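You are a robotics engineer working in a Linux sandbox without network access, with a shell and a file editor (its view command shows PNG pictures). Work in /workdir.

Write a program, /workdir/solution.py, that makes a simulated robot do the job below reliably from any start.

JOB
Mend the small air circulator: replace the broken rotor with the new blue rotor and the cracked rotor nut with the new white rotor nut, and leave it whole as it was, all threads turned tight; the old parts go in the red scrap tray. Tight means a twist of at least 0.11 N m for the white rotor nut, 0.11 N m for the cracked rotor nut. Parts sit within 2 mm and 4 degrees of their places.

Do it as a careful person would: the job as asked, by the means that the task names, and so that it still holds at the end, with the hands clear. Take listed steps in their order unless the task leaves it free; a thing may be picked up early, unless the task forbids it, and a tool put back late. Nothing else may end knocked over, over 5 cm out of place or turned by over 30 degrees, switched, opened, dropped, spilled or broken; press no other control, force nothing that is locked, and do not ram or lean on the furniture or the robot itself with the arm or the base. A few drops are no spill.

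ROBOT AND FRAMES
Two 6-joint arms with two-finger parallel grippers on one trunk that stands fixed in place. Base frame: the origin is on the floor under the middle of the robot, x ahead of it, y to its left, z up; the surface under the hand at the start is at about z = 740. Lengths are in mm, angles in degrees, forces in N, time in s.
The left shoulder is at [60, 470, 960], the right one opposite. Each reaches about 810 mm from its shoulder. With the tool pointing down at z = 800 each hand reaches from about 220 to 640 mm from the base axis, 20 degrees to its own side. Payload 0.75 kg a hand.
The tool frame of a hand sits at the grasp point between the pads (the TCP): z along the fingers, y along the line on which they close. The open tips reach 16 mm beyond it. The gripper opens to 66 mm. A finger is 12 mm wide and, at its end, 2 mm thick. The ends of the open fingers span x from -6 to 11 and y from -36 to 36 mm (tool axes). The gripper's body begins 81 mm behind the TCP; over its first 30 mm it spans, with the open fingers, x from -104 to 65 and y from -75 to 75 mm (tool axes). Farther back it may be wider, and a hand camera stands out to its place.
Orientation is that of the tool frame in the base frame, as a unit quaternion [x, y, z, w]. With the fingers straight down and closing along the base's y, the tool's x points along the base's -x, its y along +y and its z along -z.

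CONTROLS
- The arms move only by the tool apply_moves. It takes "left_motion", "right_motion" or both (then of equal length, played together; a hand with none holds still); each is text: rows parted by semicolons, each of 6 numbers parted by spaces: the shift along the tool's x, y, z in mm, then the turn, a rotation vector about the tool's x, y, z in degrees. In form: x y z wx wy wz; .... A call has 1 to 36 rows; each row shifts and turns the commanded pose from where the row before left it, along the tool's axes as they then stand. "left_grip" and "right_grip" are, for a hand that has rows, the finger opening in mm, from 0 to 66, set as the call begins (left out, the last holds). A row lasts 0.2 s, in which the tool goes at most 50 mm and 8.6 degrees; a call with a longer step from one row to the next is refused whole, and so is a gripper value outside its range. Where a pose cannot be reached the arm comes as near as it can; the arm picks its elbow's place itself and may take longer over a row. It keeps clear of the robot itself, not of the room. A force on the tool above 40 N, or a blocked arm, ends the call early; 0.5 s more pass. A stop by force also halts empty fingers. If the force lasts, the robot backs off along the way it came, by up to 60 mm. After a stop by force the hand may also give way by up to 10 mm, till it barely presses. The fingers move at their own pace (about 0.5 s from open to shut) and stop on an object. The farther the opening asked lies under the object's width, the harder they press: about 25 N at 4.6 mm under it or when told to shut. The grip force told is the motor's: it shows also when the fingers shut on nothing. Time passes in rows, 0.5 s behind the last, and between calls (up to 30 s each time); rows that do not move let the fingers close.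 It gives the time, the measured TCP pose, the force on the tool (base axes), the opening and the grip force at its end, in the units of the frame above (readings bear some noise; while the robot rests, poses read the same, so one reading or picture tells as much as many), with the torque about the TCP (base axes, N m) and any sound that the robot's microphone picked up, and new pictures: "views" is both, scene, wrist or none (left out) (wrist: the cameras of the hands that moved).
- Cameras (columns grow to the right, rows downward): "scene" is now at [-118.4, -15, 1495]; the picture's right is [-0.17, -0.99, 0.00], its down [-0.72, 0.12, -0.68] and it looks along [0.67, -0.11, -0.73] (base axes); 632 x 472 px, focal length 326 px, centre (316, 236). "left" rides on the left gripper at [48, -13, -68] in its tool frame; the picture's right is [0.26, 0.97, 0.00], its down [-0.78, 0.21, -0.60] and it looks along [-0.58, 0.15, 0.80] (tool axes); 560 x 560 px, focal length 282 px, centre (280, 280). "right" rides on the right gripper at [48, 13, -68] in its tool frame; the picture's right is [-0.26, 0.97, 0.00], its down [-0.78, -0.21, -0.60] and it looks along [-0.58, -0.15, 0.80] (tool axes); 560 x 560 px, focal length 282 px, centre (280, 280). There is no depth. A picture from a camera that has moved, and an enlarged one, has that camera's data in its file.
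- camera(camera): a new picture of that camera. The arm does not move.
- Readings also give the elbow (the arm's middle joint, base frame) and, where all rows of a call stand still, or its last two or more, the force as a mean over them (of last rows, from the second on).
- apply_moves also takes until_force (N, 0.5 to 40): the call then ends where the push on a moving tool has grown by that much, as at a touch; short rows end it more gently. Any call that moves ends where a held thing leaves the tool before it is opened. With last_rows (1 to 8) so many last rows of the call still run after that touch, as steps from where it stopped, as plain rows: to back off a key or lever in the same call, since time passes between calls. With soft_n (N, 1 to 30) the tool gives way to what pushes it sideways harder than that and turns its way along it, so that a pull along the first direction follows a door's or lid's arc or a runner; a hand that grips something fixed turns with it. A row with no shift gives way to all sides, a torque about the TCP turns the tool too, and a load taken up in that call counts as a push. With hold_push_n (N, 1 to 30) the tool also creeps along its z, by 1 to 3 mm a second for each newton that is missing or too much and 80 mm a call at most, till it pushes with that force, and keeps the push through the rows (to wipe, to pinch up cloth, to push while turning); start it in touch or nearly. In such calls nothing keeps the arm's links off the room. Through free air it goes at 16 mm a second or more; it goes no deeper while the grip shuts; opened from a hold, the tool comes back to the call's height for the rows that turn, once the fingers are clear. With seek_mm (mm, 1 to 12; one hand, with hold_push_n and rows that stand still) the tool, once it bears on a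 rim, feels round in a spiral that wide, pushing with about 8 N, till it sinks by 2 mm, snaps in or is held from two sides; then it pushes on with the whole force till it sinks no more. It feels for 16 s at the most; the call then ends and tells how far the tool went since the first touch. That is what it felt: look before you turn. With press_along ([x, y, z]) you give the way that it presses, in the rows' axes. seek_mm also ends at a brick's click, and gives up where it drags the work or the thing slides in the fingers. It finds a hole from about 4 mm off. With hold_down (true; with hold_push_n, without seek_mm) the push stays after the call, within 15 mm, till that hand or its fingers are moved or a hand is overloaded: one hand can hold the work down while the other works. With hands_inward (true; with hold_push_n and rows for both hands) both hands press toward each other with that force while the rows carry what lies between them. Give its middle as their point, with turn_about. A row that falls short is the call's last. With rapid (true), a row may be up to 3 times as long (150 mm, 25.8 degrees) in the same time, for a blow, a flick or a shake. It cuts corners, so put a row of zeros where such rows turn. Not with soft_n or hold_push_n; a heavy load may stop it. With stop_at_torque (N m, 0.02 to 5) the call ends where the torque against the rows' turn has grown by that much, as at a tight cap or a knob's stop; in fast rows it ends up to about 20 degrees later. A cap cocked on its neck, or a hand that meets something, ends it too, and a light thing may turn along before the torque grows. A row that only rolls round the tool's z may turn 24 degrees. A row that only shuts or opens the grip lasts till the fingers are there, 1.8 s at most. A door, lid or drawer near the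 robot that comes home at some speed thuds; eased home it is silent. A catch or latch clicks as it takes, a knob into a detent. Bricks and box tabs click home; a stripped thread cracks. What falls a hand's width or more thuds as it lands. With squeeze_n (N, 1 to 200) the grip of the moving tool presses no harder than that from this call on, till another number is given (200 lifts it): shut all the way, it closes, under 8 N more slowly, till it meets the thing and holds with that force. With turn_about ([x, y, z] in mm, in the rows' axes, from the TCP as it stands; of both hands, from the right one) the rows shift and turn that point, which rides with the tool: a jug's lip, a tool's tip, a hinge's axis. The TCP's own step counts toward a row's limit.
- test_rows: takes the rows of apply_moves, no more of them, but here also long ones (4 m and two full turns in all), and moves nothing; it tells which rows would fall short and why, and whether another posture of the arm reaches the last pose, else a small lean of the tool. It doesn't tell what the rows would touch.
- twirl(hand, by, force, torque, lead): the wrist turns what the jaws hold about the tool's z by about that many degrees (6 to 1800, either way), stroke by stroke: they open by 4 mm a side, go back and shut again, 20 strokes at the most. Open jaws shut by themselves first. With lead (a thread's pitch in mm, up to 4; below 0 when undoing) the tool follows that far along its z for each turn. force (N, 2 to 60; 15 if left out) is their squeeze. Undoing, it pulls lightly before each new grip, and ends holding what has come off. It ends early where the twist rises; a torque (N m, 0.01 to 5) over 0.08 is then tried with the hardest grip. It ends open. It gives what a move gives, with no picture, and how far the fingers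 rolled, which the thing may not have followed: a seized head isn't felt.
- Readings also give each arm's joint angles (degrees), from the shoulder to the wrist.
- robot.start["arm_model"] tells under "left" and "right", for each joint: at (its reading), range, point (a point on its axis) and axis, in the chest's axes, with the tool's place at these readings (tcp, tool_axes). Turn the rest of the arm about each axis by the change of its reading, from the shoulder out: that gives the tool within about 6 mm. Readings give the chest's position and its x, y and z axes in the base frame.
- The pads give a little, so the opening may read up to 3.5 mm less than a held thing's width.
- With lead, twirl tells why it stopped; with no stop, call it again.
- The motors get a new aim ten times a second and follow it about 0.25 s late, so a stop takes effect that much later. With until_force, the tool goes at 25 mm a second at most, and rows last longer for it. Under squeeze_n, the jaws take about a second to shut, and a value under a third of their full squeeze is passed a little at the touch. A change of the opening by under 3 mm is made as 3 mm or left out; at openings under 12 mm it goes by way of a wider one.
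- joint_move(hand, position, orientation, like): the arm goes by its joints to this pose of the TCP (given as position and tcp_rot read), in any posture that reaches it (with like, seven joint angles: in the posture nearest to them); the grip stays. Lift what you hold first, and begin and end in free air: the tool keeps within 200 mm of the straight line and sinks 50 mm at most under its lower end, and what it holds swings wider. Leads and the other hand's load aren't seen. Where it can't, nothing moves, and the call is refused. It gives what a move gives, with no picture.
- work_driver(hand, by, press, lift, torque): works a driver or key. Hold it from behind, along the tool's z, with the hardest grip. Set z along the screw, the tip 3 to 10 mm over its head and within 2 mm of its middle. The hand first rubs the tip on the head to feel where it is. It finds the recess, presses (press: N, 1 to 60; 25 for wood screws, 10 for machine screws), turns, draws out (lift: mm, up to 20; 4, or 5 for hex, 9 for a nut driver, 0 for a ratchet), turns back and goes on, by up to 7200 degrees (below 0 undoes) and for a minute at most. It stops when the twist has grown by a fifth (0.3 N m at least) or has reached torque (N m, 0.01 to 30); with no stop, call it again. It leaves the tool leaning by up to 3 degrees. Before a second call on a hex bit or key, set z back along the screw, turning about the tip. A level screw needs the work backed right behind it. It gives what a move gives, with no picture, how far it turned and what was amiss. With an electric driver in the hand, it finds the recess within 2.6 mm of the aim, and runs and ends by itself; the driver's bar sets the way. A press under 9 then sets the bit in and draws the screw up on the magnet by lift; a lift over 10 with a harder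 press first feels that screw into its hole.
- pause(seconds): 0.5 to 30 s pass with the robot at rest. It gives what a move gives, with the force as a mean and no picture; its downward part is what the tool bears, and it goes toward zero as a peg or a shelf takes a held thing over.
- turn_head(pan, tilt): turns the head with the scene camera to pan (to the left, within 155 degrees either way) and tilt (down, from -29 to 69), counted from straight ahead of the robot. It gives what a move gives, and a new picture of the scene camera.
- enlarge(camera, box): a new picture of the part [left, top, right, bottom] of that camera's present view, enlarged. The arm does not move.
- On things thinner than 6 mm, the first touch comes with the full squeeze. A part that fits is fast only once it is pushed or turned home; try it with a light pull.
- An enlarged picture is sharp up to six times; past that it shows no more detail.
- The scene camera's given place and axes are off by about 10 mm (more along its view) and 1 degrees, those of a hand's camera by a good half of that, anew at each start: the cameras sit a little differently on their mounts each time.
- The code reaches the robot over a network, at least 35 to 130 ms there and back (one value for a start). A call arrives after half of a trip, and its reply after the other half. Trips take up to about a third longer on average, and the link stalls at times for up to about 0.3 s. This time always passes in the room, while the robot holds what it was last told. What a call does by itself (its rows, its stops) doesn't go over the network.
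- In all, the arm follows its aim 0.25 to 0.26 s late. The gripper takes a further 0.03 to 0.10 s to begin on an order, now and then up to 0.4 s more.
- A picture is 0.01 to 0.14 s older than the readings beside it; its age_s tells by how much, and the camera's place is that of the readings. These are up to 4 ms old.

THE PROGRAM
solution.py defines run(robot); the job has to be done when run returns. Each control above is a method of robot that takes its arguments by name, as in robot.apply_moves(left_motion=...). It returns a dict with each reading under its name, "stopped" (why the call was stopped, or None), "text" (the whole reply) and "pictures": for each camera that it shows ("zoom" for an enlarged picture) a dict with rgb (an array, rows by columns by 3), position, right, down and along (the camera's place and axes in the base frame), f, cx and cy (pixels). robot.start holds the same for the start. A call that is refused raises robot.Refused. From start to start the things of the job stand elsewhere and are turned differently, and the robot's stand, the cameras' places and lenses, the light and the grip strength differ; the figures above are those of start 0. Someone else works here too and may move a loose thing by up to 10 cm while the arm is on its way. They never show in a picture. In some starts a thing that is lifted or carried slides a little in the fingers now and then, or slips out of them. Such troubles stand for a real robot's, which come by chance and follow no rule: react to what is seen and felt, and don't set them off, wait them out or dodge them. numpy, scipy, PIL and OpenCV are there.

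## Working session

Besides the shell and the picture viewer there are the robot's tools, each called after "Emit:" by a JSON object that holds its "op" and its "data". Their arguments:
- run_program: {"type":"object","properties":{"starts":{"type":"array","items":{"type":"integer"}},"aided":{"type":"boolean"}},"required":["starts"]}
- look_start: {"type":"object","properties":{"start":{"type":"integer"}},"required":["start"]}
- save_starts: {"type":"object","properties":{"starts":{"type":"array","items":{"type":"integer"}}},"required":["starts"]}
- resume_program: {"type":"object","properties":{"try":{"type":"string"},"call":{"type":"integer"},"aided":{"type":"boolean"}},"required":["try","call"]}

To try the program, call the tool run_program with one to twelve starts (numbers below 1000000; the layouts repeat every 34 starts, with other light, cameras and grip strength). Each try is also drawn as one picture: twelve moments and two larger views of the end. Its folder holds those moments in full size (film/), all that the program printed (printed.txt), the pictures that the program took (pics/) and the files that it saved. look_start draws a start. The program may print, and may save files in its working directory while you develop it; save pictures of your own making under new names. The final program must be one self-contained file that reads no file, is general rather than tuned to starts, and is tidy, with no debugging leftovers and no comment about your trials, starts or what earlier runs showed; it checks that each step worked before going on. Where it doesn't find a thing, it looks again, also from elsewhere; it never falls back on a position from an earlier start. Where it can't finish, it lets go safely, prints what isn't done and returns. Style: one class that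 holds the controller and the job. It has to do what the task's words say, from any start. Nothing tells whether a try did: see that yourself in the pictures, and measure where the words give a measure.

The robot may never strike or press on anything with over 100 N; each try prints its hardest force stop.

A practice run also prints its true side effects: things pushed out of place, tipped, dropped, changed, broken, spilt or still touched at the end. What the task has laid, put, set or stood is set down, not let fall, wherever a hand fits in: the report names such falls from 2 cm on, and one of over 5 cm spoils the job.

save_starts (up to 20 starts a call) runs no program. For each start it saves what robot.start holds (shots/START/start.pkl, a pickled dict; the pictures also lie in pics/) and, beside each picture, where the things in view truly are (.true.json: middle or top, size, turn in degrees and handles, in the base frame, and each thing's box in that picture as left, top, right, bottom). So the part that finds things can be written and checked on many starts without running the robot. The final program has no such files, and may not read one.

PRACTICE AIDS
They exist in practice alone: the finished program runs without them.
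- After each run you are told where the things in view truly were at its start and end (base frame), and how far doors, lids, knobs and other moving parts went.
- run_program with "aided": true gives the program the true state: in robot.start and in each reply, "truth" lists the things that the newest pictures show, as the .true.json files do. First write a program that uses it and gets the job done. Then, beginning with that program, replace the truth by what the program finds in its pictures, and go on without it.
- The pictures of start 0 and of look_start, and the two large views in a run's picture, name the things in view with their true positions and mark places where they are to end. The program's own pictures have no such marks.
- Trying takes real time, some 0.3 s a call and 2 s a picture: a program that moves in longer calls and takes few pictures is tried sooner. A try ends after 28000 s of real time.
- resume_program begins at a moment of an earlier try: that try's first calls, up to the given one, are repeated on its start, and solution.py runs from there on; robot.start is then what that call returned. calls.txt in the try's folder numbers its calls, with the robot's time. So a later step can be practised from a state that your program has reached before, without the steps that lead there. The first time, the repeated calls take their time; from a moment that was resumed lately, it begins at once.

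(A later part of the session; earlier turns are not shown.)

```bash
cd /workdir && wc -l src/* && cat src/head.py src/motion.py
```

```text
  232 src/head.py
  415 src/job.py
  256 src/motion.py
  236 src/parts.py
  304 src/vision.py
 1443 total
"""Mend the small air circulator: exchange its rotor and rotor nut, and close it again.

Places are given in the work frame: its origin is on the parts board under the fan's
shaft, its axes run along the board's edges. Each arm is calibrated against the fan
with its own camera, and every part is measured in the hand before it is fitted.
"""
from functools import partial
from types import SimpleNamespace

import cv2
import numpy as np
from numpy.linalg import inv, norm
from scipy.spatial.transform import Rotation

# The arms: the six joints in use, their friction and sag (degrees) and stiffness (N mm / degree).
JOINTS = [0, 1, 3, 4, 5, 6]
FRICTION = np.array([0.25, 0.55, 0.55, 0.1, 0.15, 0.25])
SAG = np.array([0, -0.92, -0.6, 0, 0, 0])
SAG_PER_REACH = np.array([0, -0.0027, -0.0005, 0, 0, 0])
STIFFNESS = np.array([750, 4600, 3950, 180, 650, 180])
# Calibration: the camera on the hand (6), the joint offsets (6) and the arm's mount (6).
FIT_SPREAD = np.array([6, 6, 6, 0.7, 0.7, 0.7, 1, 1, 1, 3, 3, 3, 18, 18, 8, 1, 1, 1])
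VIEW_NOISE = np.array([0.2, 0.2, 0.2, 0.06, 0.06, 0.06])
BOARD_HEIGHT = 749
HOVER = 35
UP = np.array([0.0, 0.0, 1.0])

# Colours, as weights on the white-balanced red, green and blue, and on the redness regardless of shade.
WHITE = np.array([1, 1, 1, 0]) / 3
DARK = -WHITE
ORANGE = np.array([1.0, 0, -1, 0])
BLUE = -ORANGE
TEAL = np.array([-1.0, 1, 0, 0])
YELLOW = np.array([0, 1.0, -1, 0])
RED = np.array([0, 0, 0, 1.0])
ANY = np.zeros(4)

# The hand, in the tool's frame: one finger's edges and hull (from its pad), and corners of the body.
FINGER_EDGES = np.array([[[8.35, 1.18, 15.88], [13.77, 11.19, -9.43]],
                         [[5.95, 0.35, 16.42], [-1.98, 0.12, 15.69]],
                         [[-1.5, 0.16, 15.85], [-15.85, 3.72, -27.81]]])
FINGER_HULL = np.array([[-3, -0.3, 17.5], [9.5, -0.3, 17.5], [10, 4, 17.5], [-24, 4, -50], [27, 6, -50],
                        [27, 55, -45], [-24, 55, -45]])
FINGER_CORNERS = np.array([[11, 3, 16], [-6, 3, 16], [14, 12, -10], [20, 25, -35], [-18, 25, -35]])
BODY_CORNERS = np.array([[x, y, -81] for x in (-30, -10, 10, 30) for y in (35, 55, 75)]
                        + [[x, y, -81] for x in (-65, -85, -106) for y in (8, 25)])
CAMERA_CORNERS = np.array([[x, y, z] for x in (-11, 11) for y in (-11, 11) for z in (0, -18)])

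# The work place. Bulk is given as upright cylinders: x, y, radius, top.
BOARD = np.array([[-183.8, -308.8], [143.8, 438.8]])
HOLDERS = np.array([[-130.0, -185, 0], [-130, -245, 0]])
TRAY = (129, 80)
GUARD_REST = np.array([-20.0, -420, -9])
LUGS = np.array([[0.0, -92, 0], [0, 92, 0]])
FAN_BULK = np.array([[0, 0, 83, 101], [0, -92, 12, 108], [0, 92, 12, 108], [-90, 0, 12, 85], [90, 0, 12, 85]])

THREAD_PITCH, THREAD_LENGTH, TIGHT = 1.0, 6.1, 0.11

# Outlooks for calibrating: the place looked at, heading from the arm's bearing, lean, distance.
RIGHT_OUTLOOKS = [(60 * UP, 0, 20, 200), (60 * UP, 70, 20, 150), (60 * UP, -70, 20, 150),
                  (136 * UP, -70, 5, 55), (136 * UP, 70, 5, 55), (136 * UP, 0, 30, 55),
                  (HOLDERS[1], 0, 5, 55), (HOLDERS[1], 70, 0, 55), (HOLDERS[1], -70, 0, 55)]
LEFT_OUTLOOKS = [(np.array([-60, 100, 60.0]), 0, 20, 200), (60 * UP, 0, 35, 200), (np.array([-60, 100, 60.0]), 40, 15, 150),
                 (136 * UP, 0, 45, 60)]

# Turned parts, as (radius, height) over their foot, and the corners of one rotor blade.
PIN = [(1.56, 0), (2.82, 2.1), (2.82, 11), (7, 11), (7, 21.3), (8.5, 21.3), (8.5, 23), (5, 24.5)]
NUT = [(12.6, 0), (12.6, 12.9), (10, 16.3), (4, 17.8)]
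BLADE = np.array([[u, v, 9.1 + 0.33 * v] for u, v in
                  [(24, -10.1), (46.3, -18.6), (60, -10.75), (62.5, 7.7), (51, 22.3), (24, 12.2)]])


def frame(position=(0, 0, 0), rotation=np.eye(3)):
    pose = np.eye(4)
    pose[:3, :3] = rotation
    pose[:3, 3] = position
    return pose


def spin(degrees):
    return cv2.Rodrigues(np.radians(np.asarray(degrees, float)))[0]


def nudge(step):
    """The pose for a shift in mm and a rotation vector in degrees."""
    return frame(step[:3], spin(step[3:6]))


def step_of(pose):
    return np.r_[pose[:3, 3], Rotation.from_matrix(pose[:3, :3]).as_rotvec(degrees=True)]


def carry(pose, points):
    return np.asarray(points, float) @ pose[:3, :3].T + pose[:3, 3]


def bearing(vector):
    return np.degrees(np.arctan2(vector[1], vector[0]))


def along(heading):
    return np.array([np.cos(np.radians(heading)), np.sin(np.radians(heading)), 0])


def aim(position, heading, lean=0):
    """A tool pose with the fingers down, leaning and looking toward the heading."""
    return frame(position, spin([0, 0, heading]) @ spin([0, -lean, 0]) @ np.diag([-1.0, 1, -1]))


def shifted(pose, shift):
    return frame(shift) @ pose


def upright(place, turn=0):
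    return frame(place, spin(turn * UP))


def turn_of(pose):
    return bearing(pose[:3, 0])


def wrapped(angle):
    return (angle + 180) % 360 - 180


def mirrored(points):
    return np.vstack([points, points * [1, -1, 1]])


def slopes(function, x):
    """The value of a function and its numerical Jacobian."""
    value = function(x)
    return value, np.array([(function(x + 1e-3 * unit) - value) / 1e-3 for unit in np.eye(len(x))]).T


def contrast(inner, outer, colours):
    """By how much the inner samples have more of these colours; for ANY, by how much they differ at all."""
    change = inner - outer
    return np.where(colours.any(-1), (change * colours).sum(-1), norm(change * (1.7 * WHITE + 1.5 * RED), axis=-1))


# An outline has one row for each edge point: place, tangent, outward direction, colour inside.
def ring(centre, radius, colour, count=32):
    angles = np.arange(count) * 2 * np.pi / count
    out = np.c_[np.cos(angles), np.sin(angles), np.zeros(count)]
    return np.c_[centre + radius * out, np.cross(UP, out), out, np.tile(colour, (count, 1))]


def edge(start, end, out, colour, count):
    start, end = np.asarray(start, float), np.asarray(end, float)
    places = start + np.outer((np.arange(count) + 0.5) / count, end - start)
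    return np.c_[places, np.tile(np.r_[(end - start) / norm(end - start), out, colour], (count, 1))]


def rectangle(centre, halves, colour, count):
    rows = []
    for k in range(4):
        out = along(90 * k)
        middle, side = centre + out * halves[k % 2], np.cross(UP, out) * halves[1 - k % 2] * 0.82
        rows.append(edge(middle - side, middle + side, out, colour, count))
    return np.vstack(rows)


def placed(pose, outline):
    rotation = pose[:3, :3].T
    return np.c_[carry(pose, outline[:, :3]), outline[:, 3:6] @ rotation, outline[:, 6:9] @ rotation, outline[:, 9:]]


def far_side(outline, eye):
    return outline[((outline[:, :3] - eye) * outline[:, 6:9]).sum(1) > 0]


def silhouette(profile, colour, eye):
    """The outline of an upright turned part as seen from the eye."""
    profile = np.array(profile, float)
    rows = [ring(UP * height, radius, colour, int(16 + 2 * radius)) for radius, height in profile]
    for (r0, z0), (r1, z1) in zip(profile, profile[1:]):
        cosine = (r0 + (r1 - r0) * (eye[2] - z0) / max(z1 - z0, 1e-3)) / max(norm(eye[:2]), 1e-3)
        for side in (1, -1) if z1 - z0 > 2 and abs(cosine) < 0.98 else ():
            out = along(bearing(eye) + side * np.degrees(np.arccos(cosine)))
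            rows.append(edge(out * r0 + UP * z0, out * r1 + UP * z1, out, colour, int(z1 - z0)))
    rows = np.vstack(rows)
    heights = np.union1d(profile[:, 1], np.arange(profile[0, 1], profile[-1, 1], 0.5))
    rays = rows[:, :3] - eye
    crossings = eye[:2] + rays[:, None, :2] * ((heights - eye[2]) / rays[:, 2:])[..., None]
    return rows[(norm(crossings, axis=2) > np.interp(heights, profile[:, 1], profile[:, 0]) - 0.03).all(1)]


def rotor_outline(colour, eye):
    """Five blades, less what the hub hides of them, and the bore."""
    blade = np.vstack([edge(a, b, np.cross(b - a, UP) / norm(b - a), colour, int(norm(b - a) / 3.5))
                       for a, b in zip(BLADE, BLADE[1:])])
    rows = np.vstack([placed(upright(0, 72 * k), blade) for k in range(5)])
    rays = rows[:, :3] - eye
    rows = rows[norm(eye[:2] + rays[:, :2] * (28 - eye[2]) / rays[:, 2:], axis=1) > 19]
    return np.vstack([rows, ring(28 * UP, 3.05, DARK - 0.5 * colour, 24)])


def rim_outline(height, bore):
    """The outer edge of the fan's or the guard's rim, with the ends and holes of both lugs."""
    rim = ring(height * UP, 82, WHITE, 120)
    rows = [rim[np.abs(rim[:, 0]) > 14]]
    for lug in LUGS:
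        end = lug * 101 / 92 + height * UP
        rows += [ring(lug + height * UP, bore, DARK, 20), edge(end - [7, 0, 0], end + [7, 0, 0], lug / 92, WHITE, 5)]
    return np.vstack(rows)


def holder_outline(eye):
    return np.vstack([ring(12 * UP, 3.3, DARK, 24), rectangle(12 * UP, (11.06, 11.06), ORANGE + WHITE, 10)])


def tray_outline(eye):
    return rectangle(14 * UP, TRAY, RED, 20)


class Setback(Exception):
    """A step of the job did not work."""


class Mender:
    """The controller of both arms, and the job."""

    def __init__(self, robot):
        self.robot = robot
        self.now = robot.start
        self.origin = np.array([0.0, 0.0, BOARD_HEIGHT])
        self.arms = [self.make_arm("left", 1), self.make_arm("right", -1)]
        self.left, self.right = self.arms
        self.greys, self.sound, self.head_error, self.twists = {}, "", np.eye(4), []
        self.make_parts()

    # ------------------------------------------------------------------ kinematics

    def make_arm(self, name, side):
        model = self.now["arm_model"][name]
        axes, points = np.array(model["axis"])[JOINTS], np.array(model["point"])[JOINTS]
        shoulder = np.r_[points[0, :2], points[1, 2]]
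        tool_axes = Rotation.from_matrix(np.transpose(model["tool_axes"])).as_matrix()
        lens = Rotation.from_euler("ZYX", [90 - side * 14.87, 0, -36.62], degrees=True).as_matrix()
        arm = SimpleNamespace(
            name=name, side=side, at=np.array(model["at"])[JOINTS], limits=np.array(model["range"])[JOINTS],
            axes=axes / norm(axes, axis=1)[:, None], points=points - shoulder,
            shoulder=shoulder + np.round(self.now["chest position"]),
            tool=frame(model["tcp"] - shoulder, tool_axes), lens=frame([47.7, -side * 13.5, -68.4], lens),
            fit=np.zeros(18), doubt=np.diag(FIT_SPREAD ** 2), views=[], sag=SAG.copy(), friction=FRICTION.copy(),
            wound=0, held=None, in_step=False)
        self.read_arm(arm)
        arm.command = self.aim_for(arm, arm.q)
        return arm

    @staticmethod
    def forward(arm, q, jacobian=False):
        """The tool's pose from the shoulder; on request also its change for each degree of a joint."""
        pose, axes, points = np.eye(4), [], []
        for axis, point, turn in zip(arm.axes, arm.points, q - arm.at):
            axes.append(pose[:3, :3] @ axis)
            points.append(carry(pose, point))
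            rotation = spin(axis * turn)
            pose = pose @ frame(point - rotation @ point, rotation)
        pose = pose @ arm.tool
        if jacobian:
            return pose, np.vstack([np.radians(np.cross(axes, pose[:3, 3] - points)).T, np.transpose(axes)])
        return pose

    def inverse(self, arm, goal, q):
        for _ in range(40):
            pose, jacobian = self.forward(arm, q, True)
            error = np.r_[goal[:3, 3] - pose[:3, 3], step_of(goal @ inv(pose))[3:]]
            change = np.linalg.solve(jacobian, error)
            largest = np.abs(change).max()
            q = q + change * min(1, 15 / (largest + 1e-9))
            q[2] = max(q[2], 12)
            if largest < 0.01:
                return q
        return None

    def read_arm(self, arm):
        """Take the joints from the last reply; the tool's position refines their rounded readings."""
        angles = np.array(self.now[arm.name + "_joint angles"])[JOINTS]
        pose, jacobian = self.forward(arm, angles, True)
        miss = self.now[arm.name + "_position"] - arm.shoulder - pose[:3, 3]
        arm.q = angles + jacobian[:3].T @ np.linalg.solve(jacobian[:3] @ jacobian[:3].T + 3 * np.eye(3), miss)
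        arm.gap = self.now[arm.name + "_finger_gap"]

    def mount(self, arm, fit=None):
        return frame(arm.shoulder - self.origin) @ nudge((arm.fit if fit is None else fit)[12:])

    def tool(self, arm, q=None, fit=None):
        """Where the tool truly is, in the work frame."""
        q, fit = arm.q if q is None else q, arm.fit if fit is None else fit
        return self.mount(arm, fit) @ self.forward(arm, q + fit[6:12])

    @staticmethod
    def lens(arm, fit):
        return shifted(arm.lens, fit[:3]) @ frame(rotation=spin(fit[3:6]))

    def azimuth(self, arm, place):
        return bearing(place - self.mount(arm)[:3, 3])

    def joints_for(self, arm, pose):
        """The joint angles that put the tool at this pose, or None where the arm can't reach it well."""
        goal = inv(self.mount(arm)) @ pose
        wrist = carry(goal, [0, 0, -200])
        if not 190 < norm(wrist) < 594:
            return None
        q = np.array([bearing(wrist), 15, 80, 0, 70, 0])
        q[5] = bearing(self.forward(arm, q)[:3, :3].T @ goal[:3, 0]) * np.sign(arm.axes[5] @ arm.tool[:3, 2])
        q = self.inverse(arm, goal, q)
        if q is None:
            return None
        q = q - arm.fit[6:12]
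        return q if (q > arm.limits[:, 0] + 4).all() and (q < arm.limits[:, 1] - 4).all() else None

    # ------------------------------------------------------------------ moving

    def call(self, control, **arguments):
        reply = getattr(self.robot, control)(**arguments)
        self.sound = reply.get("heard") or self.sound
        if "left_position" in reply:
            self.now = reply
            for arm in self.arms:
                self.read_arm(arm)
        return reply

    def aim_for(self, arm, q):
        """The command under which the soft joints would rest at these angles, friction aside."""
        return q + arm.sag + SAG_PER_REACH * (norm(self.forward(arm, q)[:2, 3]) - 450)

    def at_ease(self, arm):
        """The command that neither presses nor moves a joint; the present one where that is near enough."""
        present, neutral = arm.command - arm.wound, self.aim_for(arm, arm.q)
        return np.where(np.abs(present - neutral) < [0.08, 0.15, 0.25, 0.4, 0.15, 0.4], present, neutral)

    def play(self, arm, commands, grip=None, **options):
        """Command these joint angles, one a row. Tells whether all rows ran."""
        if grip is not None:
            options[arm.name + "_grip"] = float(grip)
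        for first in range(0, len(commands), 36):
            batch = commands[first:first + 36]
            poses = [self.forward(arm, q) for q in [arm.command, *batch]]
            rows = [" ".join("%.3f" % v for v in step_of(inv(a) @ b)) for a, b in zip(poses, poses[1:])]
            arm.command = batch[-1]
            stopped = self.call("apply_moves", **{arm.name + "_motion": ";".join(rows)}, **options)["stopped"]
            if stopped:
                arm.command, arm.wound, arm.in_step = arm.q, 0, False
            if arm.held and (arm.gap < arm.held.width - 4 or "left the tool" in (stopped or "")):
                self.lose(arm)
            if stopped:
                return False
        return True

    def regain_command(self, arm):
        """After a stop the commanded pose is only roughly known; in free air, give an absolute one."""
        if not arm.in_step:
            pose = shifted(self.forward(arm, arm.command), arm.shoulder)
            self.call("joint_move", hand=arm.name, position=pose[:3, 3].tolist(),
                      orientation=Rotation.from_matrix(pose[:3, :3]).as_quat().tolist())
            arm.in_step = True

    def move(self, arm, pose, pace=22, free=True, **options):
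        """Go straight to the pose, leading each joint by its sag and friction. Pace is in mm a row."""
        goal = self.joints_for(arm, pose)
        if goal is None:
            raise Setback("the %s arm can't reach a place it needs" % arm.name)
        start, end = self.forward(arm, arm.q)[:3, 3], self.forward(arm, goal)[:3, 3]
        length, turn = norm(end - start), np.abs(goal - arm.q).max()
        count = int(max(2, np.sqrt(length * 12 / pace), length / pace, turn / 4) + 0.99)
        path = [arm.q]
        for share in (1 - np.cos(np.pi * np.arange(1, count + 1) / count)) / 2:
            blend = arm.q + share * (goal - arm.q)
            q = self.inverse(arm, frame(start + share * (end - start), self.forward(arm, blend)[:3, :3]), blend)
            path.append(blend if q is None else q)
        return self.follow(arm, path, free, **options)

    def follow(self, arm, path, free=False, wound=0, **options):
        """Run through these joint angles. In free air, learn the arm's sag from where it ends."""
        lead = np.clip(arm.command - arm.wound - self.aim_for(arm, arm.q), -arm.friction, arm.friction)
        commands, arm.wound = [], wound
        for before, q in zip(path, path[1:]):
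            lead = np.clip(lead + 8 * (q - before), -arm.friction, arm.friction)
            commands.append(self.aim_for(arm, q) + lead + wound)
        if not self.play(arm, self.spaced(arm, commands, 3 if options.get("rapid") else 1), **options):
            return False
        if free and arm.in_step:
            sure = np.abs(lead) >= arm.friction
            arm.sag = arm.sag + 0.6 * sure * np.clip(path[-1] - arm.q, -0.8, 0.8) * [0, 1, 1, 0, 0, 0]
        return True

    def spaced(self, arm, commands, haste=1):
        """Put in further rows wherever a step would be too long for one."""
        rows, last = [], arm.command
        for q in commands:
            step = step_of(inv(self.forward(arm, last)) @ self.forward(arm, q))
            rows.extend(np.linspace(last, q, int(max(norm(step[:3]) / 42, norm(step[3:]) / 7.5) / haste) + 2)[1:])
            last = q
        return rows

    def travel(self, arm, pose, **options):
        """Rise to a safe height, cross over, and come down to the pose."""
        here = self.tool(arm)
        height = (140 if self.guard.state == "fitted" else 118) + 22 + (arm.held.grip + 16 if arm.held else 16)
        if norm((pose - here)[:2, 3]) < 25 and abs(wrapped(turn_of(pose) - turn_of(here))) < 20:
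            height = min(height, max(here[2, 3], pose[2, 3]))
        if here[2, 3] < height - 8:
            self.move(arm, self.raised(arm, here, height), free=False)
        self.regain_command(arm)
        stops = [self.raised(arm, pose, height), pose] if pose[2, 3] < height - 8 else [pose]
        if not all(self.move(arm, stop, **options) for stop in stops):
            raise Setback("the %s arm was stopped on its way" % arm.name)

    def rise(self, arm, distance, **options):
        here = self.tool(arm)
        self.move(arm, self.raised(arm, here, here[2, 3] + distance), free=False, **options)

    def raised(self, arm, pose, height):
        """The pose brought to this height, leaning outward as far as the reach needs."""
        place = np.r_[pose[:2, 3], height]
        hinge = along(self.azimuth(arm, place) - 90)
        for lean in range(0, 41, 2):
            high = frame(place, spin(hinge * lean) @ pose[:3, :3])
            if self.joints_for(arm, high) is not None:
                break
        return high

    def levers(self, arm, point):
        """How far a point on the tool goes for a degree of each joint."""
        pose, jacobian = self.forward(arm, arm.q + arm.fit[6:12], True)
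        swing = np.radians(np.cross(jacobian[3:].T, pose[:3, :3] @ point)).T
        return self.mount(arm)[:3, :3] @ (jacobian[:3] + swing)

    def winding(self, arm, point, push):
        """How far each joint's command must lead for the point to push down with this force."""
        return -push * np.degrees(self.levers(arm, point)[2]) / STIFFNESS

    def creep(self, arm, point, goal, push=0):
        """One fine step of a point on the tool, by waist, shoulder and wrist alone.

        The other joints stay stuck in their friction, so they add no error. Gives the change asked of each joint.
        """
        change = np.zeros(6)
        used = [0, 1, 4]
        change[used] = np.linalg.solve(self.levers(arm, point)[:, used], goal - carry(self.tool(arm), point))
        change *= np.abs(change) > [0.025, 0.06, 1, 1, 0.08, 1]
        command = np.where(change, self.aim_for(arm, arm.q + change) + np.sign(change) * arm.friction, self.at_ease(arm))
        arm.wound = self.winding(arm, point, push)
        self.play(arm, self.spaced(arm, [command + arm.wound]))
        return change

    def settle(self, arm, point, goal, slack=0.6, tries=10):
        """Bring a point on the tool to the goal in free air, learning what it takes to move each joint either way."""
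        for _ in range(tries):
            error = carry(self.tool(arm), point) - goal
            if norm(error[:2]) < slack and abs(error[2]) < 1.6:
                break
            before = arm.q
            asked = self.creep(arm, point, goal)
            way = np.sign(asked)
            short = way * (before + asked - arm.q)
            short = np.clip(np.where(short > 0.8 * np.abs(asked), np.maximum(short, 0.1), short), -0.5, 0.5)
            arm.sag = arm.sag + 0.35 * short * way
            arm.friction = np.clip(arm.friction + 0.35 * short * [1, 0, 0, 0, 1, 0], FRICTION / 2, FRICTION + 0.3)
        return carry(self.tool(arm), point) - goal

    def lower(self, arm, point, goal, force, slack=1.5):
        """Lower a point on the tool to the goal, unless it bears with this force first. Gives how far it stays above."""
        push = 0
        for _ in range(6):
            self.creep(arm, point, goal, push)
            above, borne = carry(self.tool(arm), point)[2] - goal[2], self.now[arm.name + "_wrist_force"][2]
            if above < slack or borne > force:
                break
            push += np.clip(0.7 * (force + 1 - borne), 1.5, max(above, force / 3))
        return above

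    def set_grip(self, arm, opening, **options):
        self.play(arm, [arm.command], grip=opening, **options)

    def relax(self, arm):
        """Stop pressing: command the pose that the arm has."""
        command, arm.wound = self.at_ease(arm), 0
        self.play(arm, self.spaced(arm, [command]))

    def park(self, arm):
        pose = aim(arm.shoulder - self.origin + [260, 0, 30], 0)
        if norm((self.tool(arm) - pose)[:3, 3]) > 40:
            self.travel(arm, pose)
```

```bash
cd /workdir && cat src/vision.py
```

```text
    # ------------------------------------------------------------------ seeing

    def picture(self, camera, box=None):
        """A new white-balanced picture, in which the board's grey is about one."""
        if box is None:
            shot = self.call("camera", camera=camera)["pictures"][camera]
        else:
            shot = self.call("enlarge", camera=camera, box=[int(v) for v in box])["pictures"]["zoom"]
        return self.develop(camera, shot)

    def develop(self, camera, shot):
        image = cv2.GaussianBlur(shot["rgb"].astype(np.float32), (0, 0), 0.7)
        if camera not in self.greys:
            pixels = image[::4, ::4].reshape(-1, 3)
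            level = pixels.mean(1)
            pixels = pixels[(level > 60) & (level < 215)]
            tint = np.ptp(pixels, axis=1) / pixels.mean(1)
            self.greys[camera] = np.median(pixels[tint <= np.percentile(tint, 30)], axis=0)
        axes = Rotation.from_matrix(np.transpose([shot["right"], shot["down"], shot["along"]])).as_matrix()
        return SimpleNamespace(image=image / self.greys[camera], focal=shot["f"], camera=camera,
                               centre=np.array([shot["cx"], shot["cy"]]), size=np.array(image.shape[1::-1]),
                               pose=frame(shot["position"] - self.origin, axes),
                               hidden=np.zeros(image.shape[:2], np.uint8))

    def hide(self, view, points):
        """Leave out of the view all that lies behind the hull of these points, given in the camera's frame."""
        points = np.c_[points[:, :2], np.maximum(points[:, 2], 5)]
        cv2.fillConvexPoly(view.hidden, cv2.convexHull(self.project(view, points).astype(np.int32)), 1)

    def look(self, arm, place=None):
        """A picture from the hand's camera, with its calibrated pose; round a given place, enlarged twice."""
        box = None
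        if place is not None:
            ray = carry(inv(self.tool(arm) @ self.lens(arm, arm.fit)), place)
            middle = np.clip(ray[:2] / max(ray[2], 1) * 282 + 280, 140, 420).round()
            box = np.r_[middle - 140, middle + 140]
        return self.place_view(arm, self.picture(arm.name, box))

    def overview(self):
        """A picture of the whole work place from the head's camera, with its calibrated pose."""
        view = self.picture("scene", [96, 71, 536, 401])
        view.pose = view.pose @ self.head_error
        self.take_grey(view)
        return view

    def place_view(self, arm, view):
        lens = self.lens(arm, arm.fit)
        view.pose, view.q, view.hidden = self.tool(arm) @ lens, arm.q, 0 * view.hidden
        for side in (1, -1):
            self.hide(view, carry(inv(lens), (FINGER_HULL + [0, arm.gap / 2, 0]) * [1, side, 1]))
        return view

    @staticmethod
    def project(view, points):
        """Pixels for points given in the camera's frame."""
        return points[..., :2] / np.maximum(points[..., 2:], 1) * view.focal + view.centre

    @staticmethod
    def sample(image, pixels):
        pixels = np.clip(pixels - 0.5, -9, 9999).astype(np.float32)
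        colours = cv2.remap(image, pixels, None, cv2.INTER_LINEAR, borderMode=cv2.BORDER_REPLICATE)
        return np.dstack([colours, np.log((colours[..., 0] + 0.08) / (colours[..., 1] + 0.08))])

    def shown(self, view, pixels):
        """Which pixels lie in the picture and clear of the fingers."""
        inside = ((pixels > 3) & (pixels < view.size - 3)).all(-1)
        index = np.clip(pixels, 0, view.size - 1).astype(int)
        return inside & (view.hidden[index[..., 1], index[..., 0]] == 0)

    def take_grey(self, view):
        """Renew the white balance from the bare board, wherever the view shows enough of it."""
        x, y = np.meshgrid(np.arange(-165, 130, 8.0), np.arange(-290, 260, 8.0))
        pixels = self.project(view, carry(inv(view.pose), np.dstack([x, y, 0 * x])))
        colours = self.sample(view.image, pixels)[self.shown(view, pixels) & (np.hypot(x, y) > 130), :3]
        tints = np.log(colours + 0.02) - np.log(colours + 0.02).mean(1, keepdims=True)
        colours = colours[(np.abs(tints).max(1) < 0.2) & (colours.mean(1) > 0.5) & (colours.mean(1) < 1.5)]
        if len(colours) > 150:
            grey = np.median(colours, axis=0)
            self.greys[view.camera] = self.greys[view.camera] * grey
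            view.image = view.image / grey

    def blob_map(self, view, colour, centre, radius, span, cell=2.0):
        """How well a level disc of this colour and size stands out, on a grid around the centre."""
        margin = int(3 * radius / cell)
        steps = np.arange(-int(span / cell) - margin, int(span / cell) + margin + 1) * cell
        x, y = np.meshgrid(steps, steps)
        places = np.dstack([x, y, 0 * x]) + centre
        pixels = self.project(view, carry(inv(view.pose), places))
        layer = self.sample(view.image, pixels) @ colour
        score = (cv2.GaussianBlur(layer, (0, 0), 0.55 * radius / cell)
                 - cv2.GaussianBlur(layer, (0, 0), 1.4 * radius / cell)) * self.shown(view, pixels)
        return score[margin:-margin, margin:-margin], places[margin:-margin, margin:-margin]

    def scan(self, view, thing, pose, span, turns):
        """Try a thing's outline at shifts and turns round a pose. Gives the best score and its pose."""
        steps = np.arange(-(span // thing.pitch), span // thing.pitch + 1) * thing.pitch
        shifts = np.array([[x, y, 0] for x in steps for y in steps])
        best = (-1, pose)
        for turn in turns:
            turned = pose @ upright(0, turn)
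            outline = placed(turned, thing.outline(carry(inv(turned), view.pose[:3, 3])))
            outline = outline[::len(outline) // 100 + 1]
            inner, outer = (self.project(view, carry(inv(view.pose), shifts[:, None] + outline[:, :3] + side))
                            for side in (-thing.pitch * outline[:, 6:9], thing.pitch * outline[:, 6:9]))
            drops = contrast(self.sample(view.image, inner), self.sample(view.image, outer), outline[:, 9:])
            scores = (np.clip(drops / 0.25, -0.3, 1) * self.shown(view, inner) * self.shown(view, outer)).mean(1)
            scores -= abs(turn) * 2e-4
            if scores.max() > best[0]:
                best = (scores.max(), shifted(turned, shifts[scores.argmax()]))
        return best

    def find_edges(self, view, relative, outline, reach):
        """Search across each point of the outline for the place where its colour ends."""
        points = carry(relative, outline[:, :3])
        pixels = self.project(view, points)
        tangents, outs = (self.project(view, points + 0.01 * outline[:, k:k + 3] @ relative[:3, :3].T) - pixels
                          for k in (3, 6))
        normals = np.c_[-tangents[:, 1], tangents[:, 0]] / (norm(tangents, axis=1)[:, None] + 1e-12)
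        normals *= np.sign((outs * normals).sum(1))[:, None]
        offsets = np.arange(-reach - 3, reach + 3.01, 0.5)
        colours = self.sample(view.image, pixels[:, None] + normals[:, None] * offsets[:, None])
        drops = contrast(colours[:, 3:-9], colours[:, 9:-3], outline[:, None, 9:])
        falls = contrast(colours[:, :-2], colours[:, 2:], outline[:, None, 9:])
        best = (drops * (1 - 0.3 * (offsets[6:-6] / reach) ** 2)).argmax(1)
        window = best[:, None] + np.arange(2, 11)
        weights = np.maximum(np.take_along_axis(falls, window - 1, 1), 0) ** 2 + 1e-12
        found = pixels + normals * ((weights * offsets[window]).sum(1) / weights.sum(1))[:, None]
        visible = self.shown(view, pixels) & (points[:, 2] > 15)
        return found, normals, visible, visible & (drops.max(1) > 0.07) & self.shown(view, found)

    def match(self, view, relative, shape, spread, reach, start=None, grain=1):
        """Fit a shape's pose in the camera's frame to the edges in the view.

        The spread (deviations or a covariance, in the shape's frame) tells how sure the given pose is;
        reach and grain, in pixels, how far off its edges may lie at first and in the end.
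        """
        prior = inv(spread if np.ndim(spread) == 2 else np.diag(np.square(spread)))
        step = np.zeros(6) if start is None else start
        reaches = [max(grain + 1, reach * 0.65 ** k) for k in range(int(np.log(max(reach / 2, 1)) / 0.43) + 3)]
        for reach in reaches:
            outline = shape(inv(relative @ nudge(step))[:3, 3])
            found, normals, visible, good = self.find_edges(view, relative @ nudge(step), outline, reach)

            def misses(x):
                pixels = self.project(view, carry(relative @ nudge(x), outline[good, :3]))
                return ((pixels - found[good]) * normals[good]).sum(1)

            scale = max(grain / 2, reach / 5)
            for _ in range(4):
                miss, jacobian = slopes(misses, step)
                weights = 1 / (scale ** 2 + miss ** 2) / 3
                information = jacobian.T @ (jacobian * weights[:, None])
                step = step - np.linalg.solve(information + prior, jacobian.T @ (weights * miss) + prior @ step)
        pose = relative @ nudge(step)
        miss, jacobian = slopes(lambda x: misses(step_of(nudge(step) @ nudge(x))), np.zeros(6))
        weights = 1 / (scale ** 2 + miss ** 2) / 3
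        hits = int((np.abs(miss) < grain).sum())
        return SimpleNamespace(pose=pose, hits=hits, share=hits / max(visible.sum(), 1), odds=step @ prior @ step,
                               information=jacobian.T @ (jacobian * weights[:, None]),
                               gradient=jacobian.T @ (weights * miss))

    # ------------------------------------------------------------------ calibrating

    def seen_from(self, arm, q, fit):
        """The work frame in the camera's frame; without joint angles, the tool's frame in it."""
        lens = self.lens(arm, fit)
        return inv(lens if q is None else self.tool(arm, q, fit) @ lens)

    def expected(self, arm, q):
        """What seen_from gives with the present calibration, and the covariance of that."""
        relative = self.seen_from(arm, q, arm.fit)
        jacobian = slopes(lambda fit: step_of(inv(relative) @ self.seen_from(arm, q, fit)), arm.fit)[1]
        return relative, jacobian @ arm.doubt @ jacobian.T + self.view_noise(relative, q)

    @staticmethod
    def view_noise(relative, q):
        """The scatter that no calibration explains, as a covariance in the seen frame."""
        if q is None:
            return np.diag(np.square([0.4, 0.4, 0.4, 0.4, 0.4, 0.4]))
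        ahead = relative.copy()
        ahead[2, 3] -= 80
        jacobian = slopes(lambda x: step_of(inv(ahead) @ nudge(x) @ ahead), np.zeros(6))[1]
        return jacobian @ np.diag(VIEW_NOISE ** 2) @ jacobian.T

    def learn(self, arm, q, result):
        """Add a matched view to the arm's calibration, and fit the calibration to all views."""
        damping = inv(np.eye(6) + result.information @ self.view_noise(result.pose, q))
        arm.views.append((q, inv(result.pose), damping @ result.information, damping @ result.gradient))
        for _ in range(2):
            information, gradient = np.diag(FIT_SPREAD ** -2), arm.fit / FIT_SPREAD ** 2
            for q, back, weight, pull in arm.views:
                miss, jacobian = slopes(lambda fit: step_of(back @ self.seen_from(arm, q, fit)), arm.fit)
                information = information + jacobian.T @ weight @ jacobian
                gradient = gradient + jacobian.T @ (weight @ miss + pull)
            arm.doubt = inv(information)
            arm.fit = arm.fit - arm.doubt @ gradient

    def sight_fingers(self, arm, view):
        """Find the camera's place on the hand from the outline of the open fingers."""
        outline = np.vstack([
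            edge(*(ends + [0, arm.gap / 2, 0]) * [1, side, 1], np.multiply(out, [1, side, 1]), DARK, count)
            for ends, out, count in zip(FINGER_EDGES, ([1, 1, 0], [0, -1, 1], [-1, -1, 0]), (20, 6, 30))
            for side in (1, -1)])
        shade = SimpleNamespace(**vars(view))
        shade.image, shade.hidden = np.minimum(view.image, 0.75), 0 * view.hidden
        relative, spread = self.expected(arm, None)
        result = max((self.match(shade, relative, lambda eye: outline, spread, reach) for reach in (60, 35, 15)),
                     key=lambda result: result.hits)
        if result.share > 0.75:
            self.learn(arm, None, result)
        self.place_view(arm, view)

    def sight_scene(self, arm, view):
        """Match the closed fan and the board in a view from the hand, and learn from it. Tells whether it fitted."""
        relative, spread = self.expected(arm, view.q)
        marks = self.scene_outline(view.pose[:3, 3])[::5, :3]
        marks = marks[self.shown(view, self.project(view, carry(relative, marks)))]
        if len(marks) < 6:
            return False
        jacobian = slopes(lambda x: self.project(view, carry(relative @ nudge(x), marks)).ravel(), np.zeros(6))[1]
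        blur = np.sqrt(np.percentile(((jacobian @ spread) * jacobian).sum(1), 80))
        start = self.first_guess(view, relative, spread) if blur > 3 and len(arm.views) < 3 else None
        result = self.match(view, relative, self.scene_outline, 2 * spread, np.clip(3 * blur, 5, 12), start)
        if result.hits < 40 or result.share < 0.5 or result.odds > 25:
            return False
        self.learn(arm, view.q, result)
        return True

    @staticmethod
    def scene_outline(eye):
        """The edges of the board, the empty pin holders and the closed fan."""
        (x0, y0), (x1, y1) = BOARD
        rim = ring(104.2 * UP, 82, WHITE, 120)
        return np.vstack([
            edge([x1, y0, 0], [x1, y1, 0], [1, 0, 0], DARK, 75), edge([x0, y0, 0], [x1, y0, 0], [0, -1, 0], DARK, 33),
            edge([x0, y1, 0], [x1, y1, 0], [0, 1, 0], DARK, 33), rim[np.abs(rim[:, 0]) > 14],
            far_side(ring(134.2 * UP, 20.9, TEAL, 48), eye),
            *[placed(frame(holder), holder_outline(eye)) for holder in HOLDERS],
            *[far_side(ring(lug + 115.9 * UP, 8.5, ORANGE, 32), eye) for lug in LUGS]])

    def first_guess(self, view, relative, spread):
        """A first step toward the fan's pose in the view, from the coloured hub and pins."""
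        marks, pixels = [], []
        for colour, centre, radius in self.coloured_marks():
            score, places = self.blob_map(view, colour, centre, radius, 55, 1.5)
            best = np.unravel_index(score.argmax(), score.shape)
            if score[best] > 0.12:
                marks.append(centre)
                pixels.append(self.project(view, carry(relative, places[best])))
        step = np.zeros(6)
        for scale in (40, 20, 10, 5, 3, 3) if marks else ():
            miss, jacobian = slopes(
                lambda x: (self.project(view, carry(relative @ nudge(x), marks)) - pixels).ravel(), step)
            weights = np.repeat(1 / (1 + (norm(miss.reshape(-1, 2), axis=1) / scale) ** 2), 2) / 9
            step = step - np.linalg.solve(jacobian.T @ (jacobian * weights[:, None]) + inv(spread),
                                          jacobian.T @ (weights * miss) + inv(spread) @ step)
        return step

    @staticmethod
    def coloured_marks():
        return [(TEAL, 133 * UP, 21)] + [(ORANGE, lug + 114 * UP, 9) for lug in LUGS]

    def find_fan(self):
        """Find the fan with the head's camera and put the work frame there."""
        self.call("turn_head", pan=-8, tilt=50)
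        view = self.picture("scene", [96, 71, 536, 401])
        middle = np.array([480.0, -130, 0])
        maps = [self.blob_map(view, colour, centre + middle, radius, 280, 3)
                for colour, centre, radius in self.coloured_marks()]
        score = np.prod([np.clip(score, 0, 0.4) for score, _ in maps], axis=0)
        best = np.unravel_index(score.argmax(), score.shape)
        if score[best] < 0.08 ** 3:
            raise Setback("the fan isn't seen")
        shift = maps[0][1][best] * [1, 1, 0]
        self.origin, view.pose = self.origin + shift, shifted(view.pose, -shift)
        result = self.match(view, inv(view.pose), self.scene_outline, [6, 6, 12, 1.2, 1.2, 1.2], 10)
        if result.share < 0.4:
            raise Setback("the fan's board isn't seen")
        self.head_error = inv(result.pose @ view.pose)

    def calibrate(self, arm, outlooks):
        """Look at the scene from these outlooks: place, heading from the arm's bearing, lean, distance."""
        fitted = 0
        for place, turn, lean, distance in outlooks:
            self.travel(arm, self.outlook(arm, place, turn, lean, distance), grip=66)
            view = self.look(arm, place if distance < 80 else None)
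            if distance >= 80:
                self.take_grey(view)
            if not arm.views:
                self.sight_fingers(arm, view)
            fitted += self.sight_scene(arm, view)
        if fitted < 0.6 * len(outlooks):
            arm.fit, arm.doubt, arm.views = np.zeros(18), np.diag(FIT_SPREAD ** 2), []
            raise Setback("the %s hand's camera doesn't see the fan as expected" % arm.name)

    def outlook(self, arm, place, turn, lean, distance):
        """A pose that points at the place from a distance, drawn back and leaning as far as the reach needs."""
        azimuth = self.azimuth(arm, place)
        for extra in range(60):
            pose = aim(place - 3 * extra * along(azimuth), azimuth + turn, lean + extra / 2) @ frame(-distance * UP)
            if self.joints_for(arm, pose) is not None:
                break
        return pose
```

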